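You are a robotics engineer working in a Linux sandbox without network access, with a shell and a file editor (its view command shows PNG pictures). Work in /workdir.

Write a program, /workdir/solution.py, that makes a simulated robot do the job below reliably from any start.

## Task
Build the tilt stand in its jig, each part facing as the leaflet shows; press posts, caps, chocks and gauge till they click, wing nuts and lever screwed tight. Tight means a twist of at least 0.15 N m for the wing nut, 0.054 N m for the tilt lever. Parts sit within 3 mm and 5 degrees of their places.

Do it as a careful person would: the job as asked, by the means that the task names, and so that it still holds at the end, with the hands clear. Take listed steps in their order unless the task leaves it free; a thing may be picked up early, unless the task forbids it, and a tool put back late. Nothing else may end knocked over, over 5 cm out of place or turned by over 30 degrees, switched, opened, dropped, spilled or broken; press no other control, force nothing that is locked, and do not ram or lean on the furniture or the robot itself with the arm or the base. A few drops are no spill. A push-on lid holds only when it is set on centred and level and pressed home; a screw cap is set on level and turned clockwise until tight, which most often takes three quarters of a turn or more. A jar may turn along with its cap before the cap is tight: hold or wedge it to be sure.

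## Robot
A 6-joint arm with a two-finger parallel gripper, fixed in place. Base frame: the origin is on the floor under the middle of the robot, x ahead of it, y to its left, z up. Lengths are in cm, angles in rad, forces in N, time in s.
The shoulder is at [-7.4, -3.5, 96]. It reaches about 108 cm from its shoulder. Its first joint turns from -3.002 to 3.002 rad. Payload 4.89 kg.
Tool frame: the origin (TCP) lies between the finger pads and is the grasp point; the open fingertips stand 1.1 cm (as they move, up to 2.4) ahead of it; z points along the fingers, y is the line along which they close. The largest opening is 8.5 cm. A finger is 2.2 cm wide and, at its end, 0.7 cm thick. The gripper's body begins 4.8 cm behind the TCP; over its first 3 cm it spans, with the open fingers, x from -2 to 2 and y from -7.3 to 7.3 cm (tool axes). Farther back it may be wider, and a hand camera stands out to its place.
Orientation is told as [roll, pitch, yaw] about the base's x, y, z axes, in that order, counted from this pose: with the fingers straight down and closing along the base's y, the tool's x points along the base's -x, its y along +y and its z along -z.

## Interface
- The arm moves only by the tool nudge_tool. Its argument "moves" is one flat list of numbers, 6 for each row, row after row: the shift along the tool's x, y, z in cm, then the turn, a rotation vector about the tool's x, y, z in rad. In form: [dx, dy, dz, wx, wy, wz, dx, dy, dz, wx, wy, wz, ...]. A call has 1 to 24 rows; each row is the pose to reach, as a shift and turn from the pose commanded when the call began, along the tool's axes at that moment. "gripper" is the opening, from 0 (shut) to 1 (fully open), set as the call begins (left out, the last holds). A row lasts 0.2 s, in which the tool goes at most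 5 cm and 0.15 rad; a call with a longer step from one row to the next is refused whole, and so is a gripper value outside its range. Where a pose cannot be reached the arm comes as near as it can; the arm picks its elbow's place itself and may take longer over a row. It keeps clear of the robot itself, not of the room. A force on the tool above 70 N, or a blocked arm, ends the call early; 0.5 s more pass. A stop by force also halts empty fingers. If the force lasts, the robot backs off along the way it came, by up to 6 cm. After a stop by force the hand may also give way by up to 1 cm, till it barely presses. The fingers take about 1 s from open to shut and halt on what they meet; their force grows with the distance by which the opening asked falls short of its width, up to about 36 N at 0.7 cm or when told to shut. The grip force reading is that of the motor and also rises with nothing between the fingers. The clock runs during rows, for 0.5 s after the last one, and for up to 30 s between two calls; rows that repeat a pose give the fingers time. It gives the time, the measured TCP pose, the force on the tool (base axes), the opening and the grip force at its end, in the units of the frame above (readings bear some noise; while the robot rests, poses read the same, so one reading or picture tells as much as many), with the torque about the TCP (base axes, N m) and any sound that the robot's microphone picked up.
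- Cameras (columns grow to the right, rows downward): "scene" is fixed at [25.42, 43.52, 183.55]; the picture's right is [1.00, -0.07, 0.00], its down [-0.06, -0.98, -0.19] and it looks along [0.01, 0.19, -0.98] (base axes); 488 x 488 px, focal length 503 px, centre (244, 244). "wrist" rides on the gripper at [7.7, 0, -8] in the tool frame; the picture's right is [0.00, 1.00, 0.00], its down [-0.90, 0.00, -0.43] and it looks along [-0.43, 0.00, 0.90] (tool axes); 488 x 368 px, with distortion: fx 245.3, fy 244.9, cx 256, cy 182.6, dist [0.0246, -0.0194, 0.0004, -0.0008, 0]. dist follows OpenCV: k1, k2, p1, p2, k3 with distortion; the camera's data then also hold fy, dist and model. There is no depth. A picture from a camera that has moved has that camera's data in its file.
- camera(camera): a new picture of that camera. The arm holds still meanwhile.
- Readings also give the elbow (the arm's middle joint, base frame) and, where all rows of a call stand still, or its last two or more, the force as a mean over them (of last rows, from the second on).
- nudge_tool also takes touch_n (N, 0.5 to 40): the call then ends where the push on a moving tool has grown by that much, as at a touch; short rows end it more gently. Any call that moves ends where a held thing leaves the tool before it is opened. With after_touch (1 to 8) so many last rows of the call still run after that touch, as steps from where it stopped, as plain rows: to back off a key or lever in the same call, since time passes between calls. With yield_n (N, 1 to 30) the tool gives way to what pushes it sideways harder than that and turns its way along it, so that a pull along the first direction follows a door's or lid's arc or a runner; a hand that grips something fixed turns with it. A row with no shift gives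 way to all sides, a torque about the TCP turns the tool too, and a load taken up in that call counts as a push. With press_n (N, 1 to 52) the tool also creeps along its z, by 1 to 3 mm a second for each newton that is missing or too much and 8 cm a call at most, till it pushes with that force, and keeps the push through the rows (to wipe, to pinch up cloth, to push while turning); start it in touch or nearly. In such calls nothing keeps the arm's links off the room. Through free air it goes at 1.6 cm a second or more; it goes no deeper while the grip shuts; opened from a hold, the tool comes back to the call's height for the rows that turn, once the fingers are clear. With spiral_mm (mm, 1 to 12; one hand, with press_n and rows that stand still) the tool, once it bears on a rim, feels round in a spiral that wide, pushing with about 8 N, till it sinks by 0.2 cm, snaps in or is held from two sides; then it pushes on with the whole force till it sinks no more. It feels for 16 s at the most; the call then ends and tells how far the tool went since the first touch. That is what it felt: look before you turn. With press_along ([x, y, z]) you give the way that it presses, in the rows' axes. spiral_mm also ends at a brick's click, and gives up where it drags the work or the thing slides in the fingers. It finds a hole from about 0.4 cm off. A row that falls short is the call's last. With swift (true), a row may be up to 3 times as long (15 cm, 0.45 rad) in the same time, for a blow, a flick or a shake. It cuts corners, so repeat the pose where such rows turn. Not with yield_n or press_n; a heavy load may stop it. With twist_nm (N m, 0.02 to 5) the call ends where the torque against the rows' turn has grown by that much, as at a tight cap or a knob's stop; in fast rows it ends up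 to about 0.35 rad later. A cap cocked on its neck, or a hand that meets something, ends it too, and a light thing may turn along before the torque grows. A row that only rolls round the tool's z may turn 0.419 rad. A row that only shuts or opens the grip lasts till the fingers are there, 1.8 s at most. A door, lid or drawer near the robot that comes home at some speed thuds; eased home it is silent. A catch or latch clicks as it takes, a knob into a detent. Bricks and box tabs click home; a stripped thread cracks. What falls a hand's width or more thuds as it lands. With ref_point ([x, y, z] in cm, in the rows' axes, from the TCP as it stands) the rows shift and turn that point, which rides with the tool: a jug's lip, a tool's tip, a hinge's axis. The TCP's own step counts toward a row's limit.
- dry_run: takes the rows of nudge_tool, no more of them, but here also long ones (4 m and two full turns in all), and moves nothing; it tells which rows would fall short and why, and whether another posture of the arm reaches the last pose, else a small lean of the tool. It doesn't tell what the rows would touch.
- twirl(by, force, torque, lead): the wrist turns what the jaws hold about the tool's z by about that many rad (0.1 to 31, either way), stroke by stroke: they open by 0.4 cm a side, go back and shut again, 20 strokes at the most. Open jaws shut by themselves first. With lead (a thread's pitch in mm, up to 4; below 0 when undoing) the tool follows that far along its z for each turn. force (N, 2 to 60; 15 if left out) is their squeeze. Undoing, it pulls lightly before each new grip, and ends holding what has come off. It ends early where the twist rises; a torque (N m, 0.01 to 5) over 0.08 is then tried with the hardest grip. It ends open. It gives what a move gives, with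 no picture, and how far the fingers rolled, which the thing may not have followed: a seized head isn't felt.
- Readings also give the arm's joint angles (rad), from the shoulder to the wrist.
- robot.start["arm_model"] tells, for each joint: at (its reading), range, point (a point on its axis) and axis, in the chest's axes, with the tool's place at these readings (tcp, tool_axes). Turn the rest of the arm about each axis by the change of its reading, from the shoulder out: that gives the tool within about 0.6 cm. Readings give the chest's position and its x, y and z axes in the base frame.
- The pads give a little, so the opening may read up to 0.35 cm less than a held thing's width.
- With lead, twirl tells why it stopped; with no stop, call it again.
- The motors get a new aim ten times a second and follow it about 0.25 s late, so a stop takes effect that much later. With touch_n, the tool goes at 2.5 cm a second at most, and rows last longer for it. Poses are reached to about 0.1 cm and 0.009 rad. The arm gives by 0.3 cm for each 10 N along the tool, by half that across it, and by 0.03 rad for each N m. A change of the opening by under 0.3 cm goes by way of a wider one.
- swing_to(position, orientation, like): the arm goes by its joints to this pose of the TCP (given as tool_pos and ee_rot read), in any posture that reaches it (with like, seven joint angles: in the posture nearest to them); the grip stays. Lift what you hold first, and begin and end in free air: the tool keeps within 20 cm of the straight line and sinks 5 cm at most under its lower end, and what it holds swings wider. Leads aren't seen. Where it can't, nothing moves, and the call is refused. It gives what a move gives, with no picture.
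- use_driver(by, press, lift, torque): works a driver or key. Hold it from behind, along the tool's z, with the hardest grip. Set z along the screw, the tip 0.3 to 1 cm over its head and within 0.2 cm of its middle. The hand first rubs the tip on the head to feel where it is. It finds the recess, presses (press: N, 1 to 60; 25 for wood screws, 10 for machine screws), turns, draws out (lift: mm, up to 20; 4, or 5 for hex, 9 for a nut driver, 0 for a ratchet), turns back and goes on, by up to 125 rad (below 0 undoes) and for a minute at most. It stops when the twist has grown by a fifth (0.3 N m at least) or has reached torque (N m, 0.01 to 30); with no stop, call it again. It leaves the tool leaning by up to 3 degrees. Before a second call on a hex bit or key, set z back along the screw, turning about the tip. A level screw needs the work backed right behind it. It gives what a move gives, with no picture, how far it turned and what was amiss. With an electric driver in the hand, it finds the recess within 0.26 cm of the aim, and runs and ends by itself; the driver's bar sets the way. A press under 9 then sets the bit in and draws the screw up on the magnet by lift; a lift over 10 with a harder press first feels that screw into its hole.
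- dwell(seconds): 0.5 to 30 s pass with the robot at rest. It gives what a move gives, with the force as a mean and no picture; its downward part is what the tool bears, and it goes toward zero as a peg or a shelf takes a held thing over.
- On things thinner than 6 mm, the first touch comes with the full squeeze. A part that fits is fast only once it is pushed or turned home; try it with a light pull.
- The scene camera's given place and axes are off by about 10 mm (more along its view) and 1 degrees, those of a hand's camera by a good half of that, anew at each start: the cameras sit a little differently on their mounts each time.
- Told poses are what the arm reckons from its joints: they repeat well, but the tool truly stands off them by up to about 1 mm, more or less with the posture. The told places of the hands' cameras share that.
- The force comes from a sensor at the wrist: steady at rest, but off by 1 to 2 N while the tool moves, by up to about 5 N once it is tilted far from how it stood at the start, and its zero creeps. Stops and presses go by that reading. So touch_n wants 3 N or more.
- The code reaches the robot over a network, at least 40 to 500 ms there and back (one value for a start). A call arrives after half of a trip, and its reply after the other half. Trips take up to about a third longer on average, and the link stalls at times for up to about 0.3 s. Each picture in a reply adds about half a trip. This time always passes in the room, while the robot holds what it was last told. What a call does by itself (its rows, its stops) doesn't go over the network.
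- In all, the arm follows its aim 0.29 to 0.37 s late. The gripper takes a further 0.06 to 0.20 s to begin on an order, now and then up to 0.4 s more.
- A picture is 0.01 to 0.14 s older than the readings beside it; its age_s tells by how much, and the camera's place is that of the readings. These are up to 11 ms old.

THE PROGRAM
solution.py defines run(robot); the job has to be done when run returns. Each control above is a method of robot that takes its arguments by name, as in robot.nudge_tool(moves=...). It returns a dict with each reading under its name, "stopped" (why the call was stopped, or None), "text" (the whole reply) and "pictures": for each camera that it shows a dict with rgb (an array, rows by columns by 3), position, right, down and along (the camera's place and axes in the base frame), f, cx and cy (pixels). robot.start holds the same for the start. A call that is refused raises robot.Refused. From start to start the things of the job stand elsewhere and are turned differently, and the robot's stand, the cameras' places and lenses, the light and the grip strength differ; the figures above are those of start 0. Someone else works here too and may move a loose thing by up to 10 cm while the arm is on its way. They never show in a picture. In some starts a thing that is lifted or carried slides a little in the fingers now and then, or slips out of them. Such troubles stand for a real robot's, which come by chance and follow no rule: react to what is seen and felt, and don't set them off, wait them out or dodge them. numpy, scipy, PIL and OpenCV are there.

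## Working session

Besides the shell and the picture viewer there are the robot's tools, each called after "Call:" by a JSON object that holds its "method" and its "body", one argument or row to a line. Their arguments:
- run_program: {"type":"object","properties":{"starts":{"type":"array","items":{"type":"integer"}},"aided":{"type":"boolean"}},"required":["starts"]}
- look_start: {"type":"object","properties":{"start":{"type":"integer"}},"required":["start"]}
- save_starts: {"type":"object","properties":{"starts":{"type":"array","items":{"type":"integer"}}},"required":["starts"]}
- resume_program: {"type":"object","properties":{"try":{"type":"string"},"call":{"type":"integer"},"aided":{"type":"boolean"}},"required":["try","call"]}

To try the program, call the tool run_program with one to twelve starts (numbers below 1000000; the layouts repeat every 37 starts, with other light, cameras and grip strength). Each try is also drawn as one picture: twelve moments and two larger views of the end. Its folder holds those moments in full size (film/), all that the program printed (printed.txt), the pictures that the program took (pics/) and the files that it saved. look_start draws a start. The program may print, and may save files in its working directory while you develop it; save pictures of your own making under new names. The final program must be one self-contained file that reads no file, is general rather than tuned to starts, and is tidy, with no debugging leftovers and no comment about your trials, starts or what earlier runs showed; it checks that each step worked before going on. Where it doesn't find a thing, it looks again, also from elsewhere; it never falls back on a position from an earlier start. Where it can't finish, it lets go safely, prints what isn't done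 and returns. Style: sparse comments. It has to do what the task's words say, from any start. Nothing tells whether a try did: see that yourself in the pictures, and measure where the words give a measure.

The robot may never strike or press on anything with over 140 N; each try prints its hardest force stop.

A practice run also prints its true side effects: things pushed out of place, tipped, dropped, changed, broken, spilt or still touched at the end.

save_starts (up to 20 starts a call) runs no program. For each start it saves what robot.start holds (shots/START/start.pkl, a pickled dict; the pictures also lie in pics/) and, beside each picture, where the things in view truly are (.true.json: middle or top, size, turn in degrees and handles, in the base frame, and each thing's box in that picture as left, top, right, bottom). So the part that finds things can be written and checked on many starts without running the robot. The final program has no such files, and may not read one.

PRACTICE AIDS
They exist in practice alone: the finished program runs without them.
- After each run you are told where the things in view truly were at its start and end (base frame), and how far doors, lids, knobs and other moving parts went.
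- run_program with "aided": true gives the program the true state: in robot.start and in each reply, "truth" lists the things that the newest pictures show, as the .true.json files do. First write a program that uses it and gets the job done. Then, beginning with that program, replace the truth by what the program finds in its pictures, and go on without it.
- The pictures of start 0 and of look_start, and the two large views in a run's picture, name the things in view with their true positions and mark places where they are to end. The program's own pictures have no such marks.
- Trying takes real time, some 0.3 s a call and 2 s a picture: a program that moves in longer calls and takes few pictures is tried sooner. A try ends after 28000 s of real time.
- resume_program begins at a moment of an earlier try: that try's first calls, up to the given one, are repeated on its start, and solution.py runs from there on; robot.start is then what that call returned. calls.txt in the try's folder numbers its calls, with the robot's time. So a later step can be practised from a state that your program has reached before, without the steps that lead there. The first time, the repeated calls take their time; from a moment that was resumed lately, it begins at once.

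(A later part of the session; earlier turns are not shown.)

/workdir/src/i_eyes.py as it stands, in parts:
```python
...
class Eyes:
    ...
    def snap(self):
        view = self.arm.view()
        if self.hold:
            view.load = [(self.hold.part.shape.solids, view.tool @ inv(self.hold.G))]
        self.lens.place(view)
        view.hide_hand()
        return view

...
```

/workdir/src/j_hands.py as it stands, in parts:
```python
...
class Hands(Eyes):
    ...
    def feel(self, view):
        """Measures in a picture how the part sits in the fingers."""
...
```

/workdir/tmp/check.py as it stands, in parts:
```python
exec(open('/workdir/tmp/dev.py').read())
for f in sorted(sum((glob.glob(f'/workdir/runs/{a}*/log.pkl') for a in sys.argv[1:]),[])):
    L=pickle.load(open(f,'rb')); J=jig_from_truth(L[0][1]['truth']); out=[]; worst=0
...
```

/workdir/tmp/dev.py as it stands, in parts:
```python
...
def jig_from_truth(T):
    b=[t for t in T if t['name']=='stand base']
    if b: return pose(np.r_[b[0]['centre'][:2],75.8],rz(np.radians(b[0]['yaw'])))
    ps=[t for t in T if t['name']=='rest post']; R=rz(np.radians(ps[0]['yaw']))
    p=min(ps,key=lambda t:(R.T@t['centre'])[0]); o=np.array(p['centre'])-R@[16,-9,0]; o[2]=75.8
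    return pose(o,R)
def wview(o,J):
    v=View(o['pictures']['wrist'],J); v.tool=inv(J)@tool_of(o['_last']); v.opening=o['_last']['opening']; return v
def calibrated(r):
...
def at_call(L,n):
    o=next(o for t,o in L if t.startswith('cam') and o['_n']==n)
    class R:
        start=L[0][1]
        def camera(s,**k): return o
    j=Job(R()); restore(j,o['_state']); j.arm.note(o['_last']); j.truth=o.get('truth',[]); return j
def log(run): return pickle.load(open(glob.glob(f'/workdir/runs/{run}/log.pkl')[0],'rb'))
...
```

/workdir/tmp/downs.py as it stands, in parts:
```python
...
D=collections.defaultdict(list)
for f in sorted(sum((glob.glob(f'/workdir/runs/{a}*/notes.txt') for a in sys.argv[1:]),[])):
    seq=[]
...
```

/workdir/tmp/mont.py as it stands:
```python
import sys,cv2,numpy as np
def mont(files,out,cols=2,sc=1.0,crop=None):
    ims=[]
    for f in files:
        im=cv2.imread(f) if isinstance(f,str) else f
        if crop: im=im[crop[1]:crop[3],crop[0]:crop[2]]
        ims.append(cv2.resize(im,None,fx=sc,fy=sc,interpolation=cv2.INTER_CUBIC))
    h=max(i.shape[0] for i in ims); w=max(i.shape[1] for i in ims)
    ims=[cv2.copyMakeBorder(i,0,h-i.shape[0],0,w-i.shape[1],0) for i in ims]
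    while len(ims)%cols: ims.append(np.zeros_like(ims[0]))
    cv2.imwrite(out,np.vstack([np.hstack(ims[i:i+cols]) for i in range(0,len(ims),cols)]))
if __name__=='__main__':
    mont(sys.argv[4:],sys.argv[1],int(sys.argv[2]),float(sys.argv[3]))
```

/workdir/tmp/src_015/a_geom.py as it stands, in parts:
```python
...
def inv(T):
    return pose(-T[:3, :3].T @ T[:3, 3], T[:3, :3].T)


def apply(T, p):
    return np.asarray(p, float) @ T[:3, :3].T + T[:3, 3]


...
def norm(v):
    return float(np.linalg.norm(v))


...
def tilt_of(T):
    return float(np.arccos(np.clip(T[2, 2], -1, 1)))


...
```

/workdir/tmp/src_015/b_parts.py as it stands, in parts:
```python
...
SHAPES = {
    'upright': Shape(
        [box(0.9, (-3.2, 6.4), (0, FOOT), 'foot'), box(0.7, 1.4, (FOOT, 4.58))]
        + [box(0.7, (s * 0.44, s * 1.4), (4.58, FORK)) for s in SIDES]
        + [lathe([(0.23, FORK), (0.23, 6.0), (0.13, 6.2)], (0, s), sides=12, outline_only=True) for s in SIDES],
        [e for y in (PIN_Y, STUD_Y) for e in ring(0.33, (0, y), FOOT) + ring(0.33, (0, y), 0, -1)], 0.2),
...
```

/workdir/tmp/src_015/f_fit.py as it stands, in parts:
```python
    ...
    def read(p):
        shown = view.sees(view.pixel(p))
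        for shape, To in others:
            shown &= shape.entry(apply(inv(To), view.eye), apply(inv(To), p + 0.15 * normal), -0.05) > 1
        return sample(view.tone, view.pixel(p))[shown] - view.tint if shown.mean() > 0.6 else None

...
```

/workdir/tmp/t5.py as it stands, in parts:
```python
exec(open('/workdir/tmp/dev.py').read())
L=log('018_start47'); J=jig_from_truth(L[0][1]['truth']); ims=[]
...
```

View /workdir/tmp/a.png

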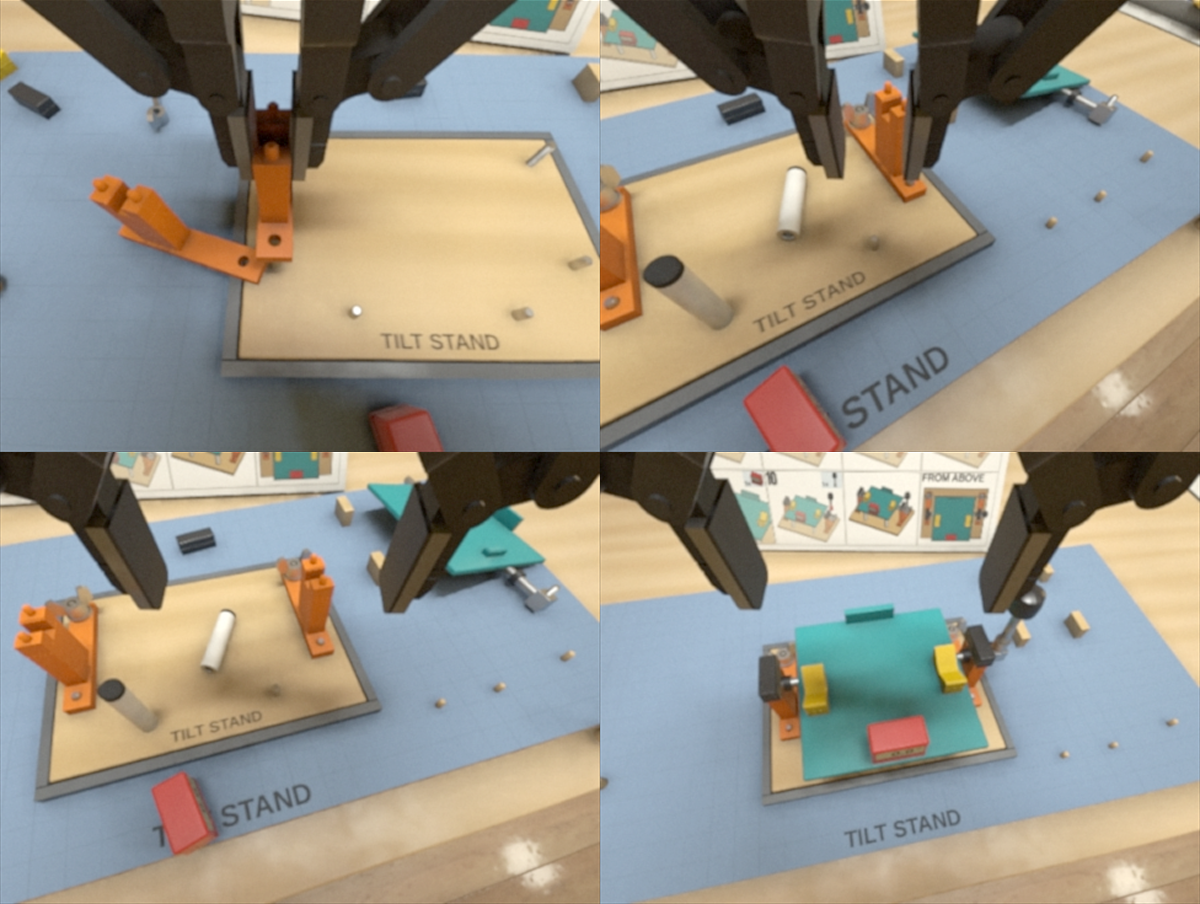

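```bash
cd /workdir && grep -h " press " runs/01[458]*/notes.txt | awk '{print $4,$5,$NF}' | sort | awk '{printf "%s|", $0}'; echo; grep -h " tight " runs/018*/notes.txt | awk '$4+0<0.2' | grep "tight \[0.0" | cut -d' ' -f4- | cut -d']' -f1; cat > tmp/mk_feel.py <<'EOF'
exec(open('/workdir/tmp/dev.py').read())
out=[]
for f in sorted(sum((glob.glob(f'/workdir/runs/{a}*/log.pkl') for a in sys.argv[1:]),[])):
    L=pickle.load(open(f,'rb')); run=f.split('/')[-2]
    feels={int(l.split()[0]) for l in open(f.replace('log.pkl','notes.txt')) if ' feel ' in l}
    for t,o in L:
        if t.startswith('cam') and o['_n'] in feels and o['_state']['hold']:
            out.append((run,{k:v for k,v in L[0][1].items() if k!='pictures'},o))
pickle.dump(out,open('/workdir/tmp/feel.pkl','wb')); print(len(out))
EOF
python3 tmp/mk_feel.py 015 018; cat > tmp/t_feel.py <<'EOF'
exec(open('/workdir/tmp/dev.py').read())
from multiprocessing import Pool
D=pickle.load(open('/workdir/tmp/feel.pkl','rb'))
def one(i):
    run,st,o=D[i]; j=at_call([('s',st),('cam',o)],o['_n']); h=j.hold; v=j.snap(); T0=v.tool@inv(h.G); ok=j.feel(v); T=v.tool@inv(h.G); c=h.part.shape.centre
    J=jig_from_truth(st['truth']); tr=[t for t in j.truth if t['name'].endswith(h.part.kind)]
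    if not tr: return None
    t=min(tr,key=lambda t:norm(apply(inv(J),t['centre'])-apply(T0,c))); p=apply(inv(j.arm.frame),t['centre'])
    if norm(p-apply(T0,c))>3: return None
    return run,o['_n'],h.part.kind,apply(T0,c)-p,apply(T,c)-p,np.degrees(tilt_of(T0)),np.degrees(tilt_of(T)),t.get('tilt',0),ok
with Pool(os.cpu_count()) as P: R=[r for r in P.map(one,range(len(D))) if r]
for k in SHAPES:
    r=[x for x in R if x[2]==k]; a=np.array([x[3] for x in r]); b=np.array([x[4] for x in r]); small=np.linalg.norm(a,axis=1)<0.25
    print(f'{k:9}',len(r),'before',a[small].std(0),'after',b[small].std(0),'mean',b[small].mean(0),'slid',(~small).sum())
for r in R:
    if norm(r[4])>0.25 or abs(r[6]-r[7])>5 or ('all' in sys.argv and norm(r[3])>0.25): print(r[0],r[1],r[2],r[3].round(2),r[4].round(2),*np.round(r[5:8]),r[8])
EOF
nproc; time python3 tmp/t_feel.py all
```

```text
12 -0.005 1|12 -0.006 1|12 -0.021 1|12 -0.032 1|12 -0.044 1|12 -0.053 1|12 -0.103 1|12 -0.11 1|12 -0.574 1|12 0.012 1|12 0.015 1|12 0.019 0|12 0.028 1|12 0.029 1|12 0.031 1|12 0.032 1|12 0.032 1|12 0.037 1|12 0.048 1|12 0.057 0|12 0.061 1|12 0.066 1|12 0.069 1|12 0.088 1|12 0.121 1|12 0.129 1|12 0.201 0|12 0.509 0|12 0.547 0|12 0.56 0|12 0.581 0|12 0.781 0|20 -0.211 1|20 0.036 0|20 0.071 1|20 0.488 0|20 0.528 0|20 0.538 0|20 0.562 0|20 0.763 0|28 -0.225 0|28 -0.251 1|
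[0.06 0.08 0.09 0.1 0.1 0.07 0.22
[0.083 0.092 0.112 0.113 0.112 0.102 0.252
[0.035 0.055 0.055 0.075 0.085 0.095 0.095 0.175
[0.068 0.067 0.058 0.088 0.078 0.097 0.278
[0.08 0.06 0.1 0.09 0.09 0.2
tight [0.025 0.025 0.025 0.035 0.025 0.035 0.015
[0.07 0.07 0.1 0.11 0.1 0.1 0.39
[0.047 0.067 0.078 0.088 0.077 0.098 0.098 0.217
[0.098 0.098 0.098 0.498
[0.08 0.07 0.09 0.11 0.11 0.1 0.38
[0.07 0.1 0.1 0.1 0.1 0.16
[0.085 0.095 0.105 0.085 0.095 0.215
445
2
upright   66 before [0.045 0.05  0.064] after [0.046 0.04  0.062] mean [0.001 0.012 0.034] slid 3
washer    82 before [0.054 0.054 0.082] after [0.058 0.05  0.078] mean [-0.011  0.01   0.034] slid 2
nut       58 before [0.055 0.049 0.07 ] after [0.072 0.05  0.11 ] mean [-0.005  0.007  0.048] slid 2
post      41 before [0.05  0.044 0.062] after [0.067 0.051 0.071] mean [-0.025 -0.017  0.005] slid 1
platform  39 before [0.067 0.047 0.066] after [0.062 0.045 0.079] mean [ 0.02  -0.036  0.053] slid 9
cap       59 before [0.055 0.047 0.06 ] after [0.064 0.051 0.094] mean [ 0.007  0.021 -0.017] slid 0
chock     59 before [0.042 0.052 0.068] after [0.048 0.042 0.068] mean [0.003 0.025 0.032] slid 2
gauge     19 before [0.054 0.047 0.057] after [0.049 0.045 0.059] mean [0.    0.02  0.018] slid 0
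lever     22 before [0.063 0.042 0.05 ] after [0.068 0.055 0.05 ] mean [0.035 0.041 0.114] slid 0
015_start14 48 upright [-0.07  0.02  0.22] [-0.11  0.07  0.22] 0.0 0.0 0.0 True
015_start14 327 platform [-0.17  0.08  0.36] [-0.11  0.06  0.2 ] 0.0 1.0 1.0 True
015_start15 104 upright [-0.15  0.09  0.4 ] [-0.13  0.05  0.15] 0.0 2.0 2.0 True
015_start16 171 washer [0.17 0.21 0.12] [ 0.17  0.19 -0.14] 0.0 4.0 1.0 True
015_start16 178 washer [ 0.08  0.17 -0.22] [ 0.08  0.17 -0.2 ] 0.0 0.0 4.0 True
015_start20 352 cap [0.03 0.05 0.01] [ 0.11 -0.01 -0.53] 1.0 5.0 1.0 True
015_start20 381 cap [-0.06  0.11  0.  ] [ 0.12 -0.06 -0.21] 1.0 21.0 3.0 True
015_start20 487 chock [ 0.03 -0.05 -0.07] [ 0.01  0.01 -0.13] 0.0 9.0 1.0 True
015_start29 345 platform [-0.07 -0.01  0.29] [-0.   -0.01  0.24] 0.0 1.0 1.0 True
015_start29 479 chock [ 0.05 -0.04  0.25] [ 0.05 -0.09  0.2 ] 0.0 0.0 0.0 True
015_start32 357 platform [0.08 0.1  0.25] [0.05 0.1  0.12] 0.0 1.0 2.0 True
015_start34 392 platform [0.03 0.04 0.12] [-0.03  0.03 -0.27] 0.0 1.0 2.0 True
015_start34 418 platform [-0.03 -0.06  0.7 ] [ 0.04 -0.01  0.1 ] 0.0 2.0 3.0 True
018_start19 318 platform [-0.04 -0.04  0.29] [0.02 0.01 0.12] 0.0 1.0 1.0 True
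018_start23 440 chock [-0.06  0.   -0.04] [-0.08  0.04 -0.2 ] 0.0 8.0 0.0 True
018_start4 359 platform [-0.08 -0.06  0.23] [ 0.   -0.07  0.09] 0.0 0.0 1.0 True
018_start45 240 nut [-0.03  0.02  0.01] [-0.27 -0.14 -0.18] 0.0 21.0 1.0 True
018_start45 242 nut [-0.27  0.05 -0.2 ] [-0.26  0.05 -0.19] 0.0 1.0 21.0 True
018_start45 264 nut [-0.07  0.03 -0.1 ] [-0.22 -0.04 -0.61] 0.0 10.0 1.0 True
018_start45 266 nut [-0.19  0.01 -0.59] [-0.41 -0.02 -0.61] 0.0 10.0 10.0 True
018_start47 447 post [-0.04 -0.    0.09] [-0.13 -0.09 -0.17] 0.0 9.0 1.0 True
018_start47 455 post [-0.02 -0.09 -1.28] [ 0.23  0.31 -2.11] 1.0 21.0 7.0 True
018_start47 484 platform [ 0.12 -0.03  0.41] [ 0.1  -0.05  0.17] 0.0 0.0 3.0 True
018_start47 512 platform [ 0.26 -0.13  0.37] [ 0.26 -0.14  0.2 ] 0.0 0.0 6.0 True
018_start47 675 chock [0.18 0.13 0.11] [0.06 0.08 0.1 ] 13.0 10.0 11.0 True
018_start52 74 upright [ 0.12 -0.17  0.39] [-0.01 -0.06  0.12] 0.0 1.0 3.0 True
018_start9 74 upright [ 0.02 -0.01  0.28] [ 0.01 -0.    0.24] 0.0 1.0 1.0 True
018_start9 335 platform [0.04 0.03 0.36] [0.08 0.08 0.16] 0.0 1.0 2.0 True
real	0m14.250s
user	0m24.236s
sys	0m1.394s
```

```bash
cd /workdir && wc -l src/*.py && cat src/a_geom.py src/b_parts.py
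```

```text
   209 src/a_geom.py
   107 src/b_parts.py
   143 src/c_view.py
   149 src/d_arm.py
    75 src/e_jig.py
   293 src/f_fit.py
   177 src/g_bench.py
   294 src/h_plan.py
   156 src/i_eyes.py
   151 src/j_hands.py
   293 src/k_job.py
    48 src/x_dev.py
    19 src/y_data.py
     5 src/y_dev.py
    33 src/y_exp.py
    10 src/y_res.py
  2162 total
"""Builds the tilt stand: finds the parts with the cameras, sets them upright and fits them in the leaflet's order.

Lengths are in cm. Poses are 4 x 4 matrices. The jig frame lies on the board under the middle of the
stand's base, x to the right and y towards the leaflet.
"""
import collections
import functools
import itertools

import cv2
import numpy as np
from scipy import ndimage, sparse
from scipy.spatial import ConvexHull
from scipy.spatial.transform import Rotation

PI = np.pi
EX, EY, EZ = np.eye(3)
DOWN = np.diag([-1.0, 1.0, -1.0])


def say(*a, **k): pass #dbg
# ---------------------------------------------------------------- geometry

def rot(v):
    return cv2.Rodrigues(np.asarray(v, float))[0]


def rotvec(R):
    return Rotation.from_matrix(R[:3, :3]).as_rotvec()


def rz(a):
    return rot([0, 0, a])


def pose(p=(0, 0, 0), R=None):
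    T = np.eye(4)
    T[:3, 3] = p
    if R is not None:
        T[:3, :3] = R
    return T


def inv(T):
    return pose(-T[:3, :3].T @ T[:3, 3], T[:3, :3].T)


def apply(T, p):
    return np.asarray(p, float) @ T[:3, :3].T + T[:3, 3]


def shifted(T, d):
    return pose(T[:3, 3] + d, T[:3, :3])


def twist(x):
    return pose(x[:3], rot(x[3:6]))


def untwist(T):
    return np.r_[T[:3, 3], rotvec(T)]


def norm(v):
    return float(np.linalg.norm(v))


def unit(v):
    v = np.asarray(v, float)
    return v / (np.linalg.norm(v, axis=-1, keepdims=True) + 1e-12)


def cross(a, b):
    return np.array([a[1] * b[2] - a[2] * b[1], a[2] * b[0] - a[0] * b[2], a[0] * b[1] - a[1] * b[0]])


def wrap(a):
    return (a + PI) % (2 * PI) - PI


def yaw_of(T):
    return float(np.arctan2(T[1, 0] - T[0, 1], T[0, 0] + T[1, 1]))


def tilt_of(T):
    return float(np.arccos(np.clip(T[2, 2], -1, 1)))


def turn_to(a, b):
    """The smallest rotation that takes direction a to b."""
    axis = cross(a, b)
    return rot(unit(axis) * np.arctan2(norm(axis), np.dot(a, b)))


def level(T):
    return pose(T[:3, 3], turn_to(T[:3, 2], EZ) @ T[:3, :3])


# ---------------------------------------------------------------- shapes

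class Solid:
    """A convex piece of a shape."""

    def __init__(self, corners, tag='', outline_only=False):
        corners = np.asarray(corners, float)
        hull = ConvexHull(corners)
        keep = np.unique(np.round(hull.equations, 5) + 0.0, axis=0, return_index=True)[1]
        self.planes = hull.equations[keep]
        self.corners = corners[hull.vertices]
        self.tag = tag
        self.edges = []
        on = np.abs(self.corners @ self.planes[:, :3].T + self.planes[:, 3]) < 1e-4
        shared = on.T.astype(int) @ on.astype(int)
        for i, j in zip(*np.nonzero(np.triu(shared, 1) >= 2)):
            a, b = self.corners[on[:, i] & on[:, j]][:2]
            n, m = self.planes[i, :3], self.planes[j, :3]
            self.edges.append((a, b, n, m, outline_only or n @ m > 0.93))

    def depth(self, points):
        """Signed distance to the surface, negative inside; a little short near corners."""
        return (points @ self.planes[:, :3].T + self.planes[:, 3]).max(-1)


def box(x, y, z, tag=''):
    spans = [(-s, s) if np.isscalar(s) else s for s in (x, y, z)]
    return Solid(list(itertools.product(*spans)), tag)


def prism(profile, axis, span, tag='', **kw):
    return Solid([np.insert(np.array(p, float), axis, s) for p in profile for s in span], tag, **kw)


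def lathe(profile, at=(0, 0), axis=2, tag='', sides=20, **kw):
    """A convex body of revolution from (radius, height) pairs."""
    turn = np.arange(sides) * 2 * PI / sides
    return Solid([np.insert([at[0] + r * np.cos(a), at[1] + r * np.sin(a)], axis, h)
                  for r, h in profile for a in turn], tag, **kw)


def rod(r, span, at=(0, 0), axis=2, tag=''):
    return lathe([(r, span[0]), (r, span[1])], at, axis, tag)


def loop(points, normal, tag='mark'):
    """Edges drawn on a face: the rim of a hole, a slot or a display."""
    points, normal = np.asarray(points, float), np.asarray(normal, float)
    return [(a, b, normal, normal, False, tag) for a, b in zip(points, np.roll(points, -1, 0))]


def ring(r, at, z, up=1, tag='mark'):
    turn = np.arange(16) * PI / 8
    return loop(np.c_[at[0] + r * np.cos(turn), at[1] + r * np.sin(turn), np.full(16, z)], up * EZ, tag)


class Shape:
    """Convex pieces, with points along their edges for matching against pictures."""

    def __init__(self, solids, marks=(), step=0.2):
        self.solids = solids
        self.corners = np.vstack([s.corners for s in solids])
        self.lo, self.hi = self.corners.min(0), self.corners.max(0)
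        self.centre = (self.lo + self.hi) / 2
        self.radius = np.linalg.norm(self.corners - self.centre, axis=1).max()
        self.planes = np.vstack([s.planes for s in solids])
        self.starts = np.cumsum([0] + [len(s.planes) for s in solids])[:-1]
        edges = [e + (s.tag,) for s in solids for e in s.edges] + list(marks)
        rows, tags = [], []
        for a, b, n, m, smooth, tag in edges:
            length = norm(b - a)
            count = max(1, round(length / step))
            for t in (np.arange(count) + 0.5) / count:
                rows.append(np.r_[a + (b - a) * t, (b - a) / length, n, m, smooth, length / count])
                tags.append(tag)
        rows, tags = np.array(rows), np.array(tags)
        point, n, m = rows[:, :3], rows[:, 6:9], rows[:, 9:12]
        # where two pieces meet flush there is no edge
        flush = np.zeros(len(rows), bool)
        for a, b in ((n, m), (m, n)):
            out = unit(a - b * (a * b).sum(1, keepdims=True))
            flush |= (self.depth(point + 0.02 * out - 0.004 * b) < 0) & (self.depth(point + 0.02 * out + 0.004 * b) > 0)
        flush &= (n * m).sum(1) < 0.999
        keep = ~flush & (self.depth(point) > -0.005)
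        rows, self.tags = rows[keep], tags[keep]
        self.point, self.tangent, self.n, self.m = rows[:, :3], rows[:, 3:6], rows[:, 6:9], rows[:, 9:12]
        self.smooth, self.length = rows[:, 12] > 0, rows[:, 13]
        points = np.vstack([self.corners, self.point])
        self.hull = points[np.unique(np.floor(points / step), axis=0, return_index=True)[1]]

    def depth(self, points):
        d = points @ self.planes[:, :3].T + self.planes[:, 3]
        return np.maximum.reduceat(d, self.starts, axis=-1).min(-1)

    def entry(self, eye, points, shrink=0.0):
        """The fraction of the way from eye to each point at which the shape is hit; inf for a miss."""
        at_eye = (self.planes[:, :3] @ eye + self.planes[:, 3] + shrink).astype(np.float32)
        slope = (points - eye).astype(np.float32) @ self.planes[:, :3].T.astype(np.float32)
        slope[np.abs(slope) < 1e-7] = 1e-7
        t = -at_eye / slope
        enter = np.maximum.reduceat(np.where(slope < 0, t, 0), self.starts, axis=1)
        leave = np.minimum.reduceat(np.where(slope > 0, t, np.inf), self.starts, axis=1)
        return np.where(enter < leave, enter, np.inf).min(1)

    def visible(self, eye):
        """Indices of the edge points seen from eye, and which of them lie on the outline."""
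        to_eye = eye - self.point
        a, b = (to_eye * self.n).sum(1) > 0, (to_eye * self.m).sum(1) > 0
        idx = np.nonzero(np.where(self.smooth, a != b, a | b))[0]
        hit = self.entry(eye, self.point[idx], 0.012)
        return idx[hit > 1], ((a != b)[idx] & np.isinf(hit))[hit > 1]


# ---------------------------------------------------------------- the kit

SIDES = (-1, 1)
HERE = np.eye(4)
TABLE, BASE_TOP, SOLE, FOOT, FORK, AXLE, DECK = -1.8, 0.8, 0.9, 0.77, 5.6, 5.96, 0.8
BEARING_X, STUD_Y, PIN_Y, POST_AT = 8.85, 5.2, -2.3, (4.53, -5.2)
BOARD_X, BOARD_Y = (-34, 34), (-13.5, 18.5)


def rectangle(x, y, z):
    return [(-x, -y, z), (x, -y, z), (x, y, z), (-x, y, z)]


def rounded(x, y, h, r):
    """A block with rounded top edges, as a block whose top is drawn in by as much."""
    return Solid(rectangle(x, y, 0) + rectangle(x, y, h - 3 * r) + rectangle(x - 0.3 * r, y - 0.3 * r, h - 0.2 * r))


BOARD = Shape(
    [box(BOARD_X, BOARD_Y, (TABLE, 0), 'board')]
    + [box(11.6, (s * 7.6, s * 8.4), (0, 0.78), 'rim') for s in SIDES]
    + [box((s * 10.8, s * 11.6), 7.6, (0, 0.78), 'rim') for s in SIDES], step=0.4)

BASE = Shape(
    [box(10.7, 7.5, (0, BASE_TOP), 'base')]
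    + [rod(0.29, (BASE_TOP, top), (s * x, y), tag='pin') for s in SIDES
       for x, y, top in ((BEARING_X, STUD_Y, 2.95), (BEARING_X, PIN_Y, 1.8), (*POST_AT, 1.77))], step=0.2)

SHAPES = {
    'upright': Shape(
        [box(0.9, (-3.2, 6.4), (0, FOOT), 'foot'), box(0.7, 1.4, (FOOT, 4.58))]
        + [box(0.7, (s * 0.44, s * 1.4), (4.58, FORK)) for s in SIDES]
        + [lathe([(0.23, FORK), (0.23, 6.0), (0.13, 6.2)], (0, s), sides=12, outline_only=True) for s in SIDES],
        [e for y in (PIN_Y, STUD_Y) for e in ring(0.33, (0, y), FOOT) + ring(0.33, (0, y), 0, -1)], 0.2),
    'washer': Shape([rod(0.9, (0, 0.3))], ring(0.32, (0, 0), 0.3) + ring(0.32, (0, 0), 0, -1), 0.15),
    'nut': Shape(
        [rod(0.7, (0, 1.0))]
        + [prism([(s * x, z) for x, z in ((0.6, 0.25), (1.3, 0.65), (1.6, 1.1), (1.6, 1.57), (1.3, 1.9), (0.9, 1.9), (0.55, 1))],
                 1, (-0.2, 0.2)) for s in SIDES],
        ring(0.32, (0, 0), 1.0) + ring(0.32, (0, 0), 0, -1), 0.15),
    'post': Shape([rod(0.645, (0, 5.38))], step=0.15),
    'platform': Shape(
        [box(6.78, (-8.39, 5.19), (0.41, DECK), 'plate'), box(2.2, (4.62, 5.19), (DECK, 2.25), 'handle'),
         box(1.3, (-7.51, -6.89), (DECK, 1.48), 'rib'), rod(0.4, (-9.8, 10.0), axis=0, tag='steel'),
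         box((10.0, 11.4), 0.7, (-0.7, 0.67), 'steel'), rod(0.26, (0.67, 1.73), (10.7, 0), tag='steel')]
        + [box((s * 4.99, s * 5.59), (-3.26, -0.74), (DECK, 1.45), 'rib') for s in SIDES]
        + [rod(0.68, (s * 7.44, s * 8.03), axis=0, tag='steel') for s in SIDES], step=0.3),
    'cap': Shape([rounded(0.69, 1.79, 1.38, 0.12)], step=0.15),
    'chock': Shape(
        [box(0.8, 0.3, (0, 0.9))]
        + [prism([(s * 1.75, 0), (s * 0.3, 0), (s * 0.3, 0.9), (s * 1.75, 1.75)], 0, (-0.8, 0.8)) for s in SIDES],
        loop(rectangle(0.41, 1.36, 0), -EZ), 0.15),
    'gauge': Shape([rounded(1.89, 0.99, 2.97, 0.15)], step=0.15),
    'lever': Shape(
        [rod(0.65, (0, 1.1)), rod(0.39, (1.1, 4.62)),
         lathe([(0.45, 4.62), (1.07, 4.91), (1.11, 5.7), (0.99, 6.52), (0.44, 6.78)], outline_only=True)], step=0.15),
}

TABLE_TOP = Shape([box(80, (-18.5, 60), (TABLE - 4, TABLE), 'table')], step=200)
LEAFLET = Shape([box(21, (0, 30), (-0.5, 0), 'leaflet')], step=1.0)
LEAFLET_LEAN = 1.0
WALLS = Shape([box((59, 99), (-19, 60), (TABLE, 12)), box((-99, -62), (-19, 60), (TABLE, 60)), box(99, (44, 60), (TABLE, 60))], step=200)
# where the jig offers parts on pegs
HOMES = {'washer': [(-25.8, -10, 0.9), (-25.8, -3.8, 0.9)], 'post': [(16, -9, 0), (21, -9, 0)], 'lever': [(27, -9, 0)]}
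HOLDERS = Shape(
    [box((x - 0.5, x + 0.5), (y - 1.35, y + 1.35), (0, 1.8)) for x in (17, 24) for y in (4.5, 13.7)]
    + [lathe([(0.62, 0), (0.62, z)], (x, y), sides=8, outline_only=True) for x, y, z in HOMES['washer']]
    + [lathe([(0.25, 0), (0.25, 1.2)], (x, y), sides=6, outline_only=True) for at in HOMES.values() for x, y, _ in at], step=0.4)
KIT = ['platform', 'upright', 'upright', 'gauge', 'chock', 'chock', 'washer', 'washer', 'post', 'post', 'lever', 'cap', 'cap', 'nut', 'nut']
ROUND = ('washer', 'post', 'lever')
HALF_TURNS = [np.diag(d).astype(float) for d in ((1, 1, 1), (-1, -1, 1), (1, -1, -1), (-1, 1, -1))]
# turns that leave a part's outline as it is
LOOKALIKE = {'upright': HALF_TURNS[:1], 'platform': HALF_TURNS[:1], 'nut': HALF_TURNS[:2], 'chock': HALF_TURNS[:2],
             'gauge': HALF_TURNS, 'cap': HALF_TURNS + [rot(EY * PI / 2) @ R for R in HALF_TURNS],
             'washer': HALF_TURNS[::2], 'post': HALF_TURNS[::2], 'lever': HALF_TURNS[:1]}
CAMERA_AT, CAMERA_AXIS = np.array([7.7, 0, -8]), np.array([-0.431, 0, 0.902])


def reach_of_tips(opening):
    """How far the fingertips stand ahead of the TCP."""
    return np.sqrt(5.715 ** 2 - (opening / 2 - 0.55) ** 2) - 3.245


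def hand(opening):
    return hand_shape(round(opening * 5) / 5, True)


def fingers(opening):
    return hand_shape(round(opening * 10) / 10, False)


@functools.lru_cache(None)
def hand_shape(opening, whole):
    h, t = opening / 2, reach_of_tips(opening)
    swing = np.arctan2(h - 0.55, t + 3.245) + 0.88

    def link(a, b):
        return [np.add(p, 0.6 * rz(u)[:2, 0]) for p in (a, b) for u in np.arange(4) * PI / 2]

    finger = [([(h, t), (h + 0.7, t), (h + 0.7, t - 3.75), (h, t - 3.75)], 1.1, 'pad'),
              ([(h + 0.7, t - 0.3), (h + 1.35, t - 1.6), (h + 3, t - 4.7), (h + 2.6, t - 5.7), (h + 0.2, t - 4.6)], 0.75, 'finger'),
              (link((1.27, -7.7), (h + 0.72, t - 4.45)), 1.95, 'finger'),
              (link((h + 2.6, t - 5.1), (3.06 + 3.15 * np.sin(swing), -8.35 + 3.15 * np.cos(swing))), 1.35, 'finger')]
    return Shape([prism(np.array(profile) * (s, 1), 0, (-width, width), tag) for s in SIDES for profile, width, tag in finger]
                 + [box(1.95, 4, (-9, -6.4))] + [box(3.75, 4.2, (-9.5, -7.6)), box(4.8, 4.8, (-16, -9.5)), box((3.75, 10.6), 2.4, (-12, -7.3))] * whole, step=0.35)
```

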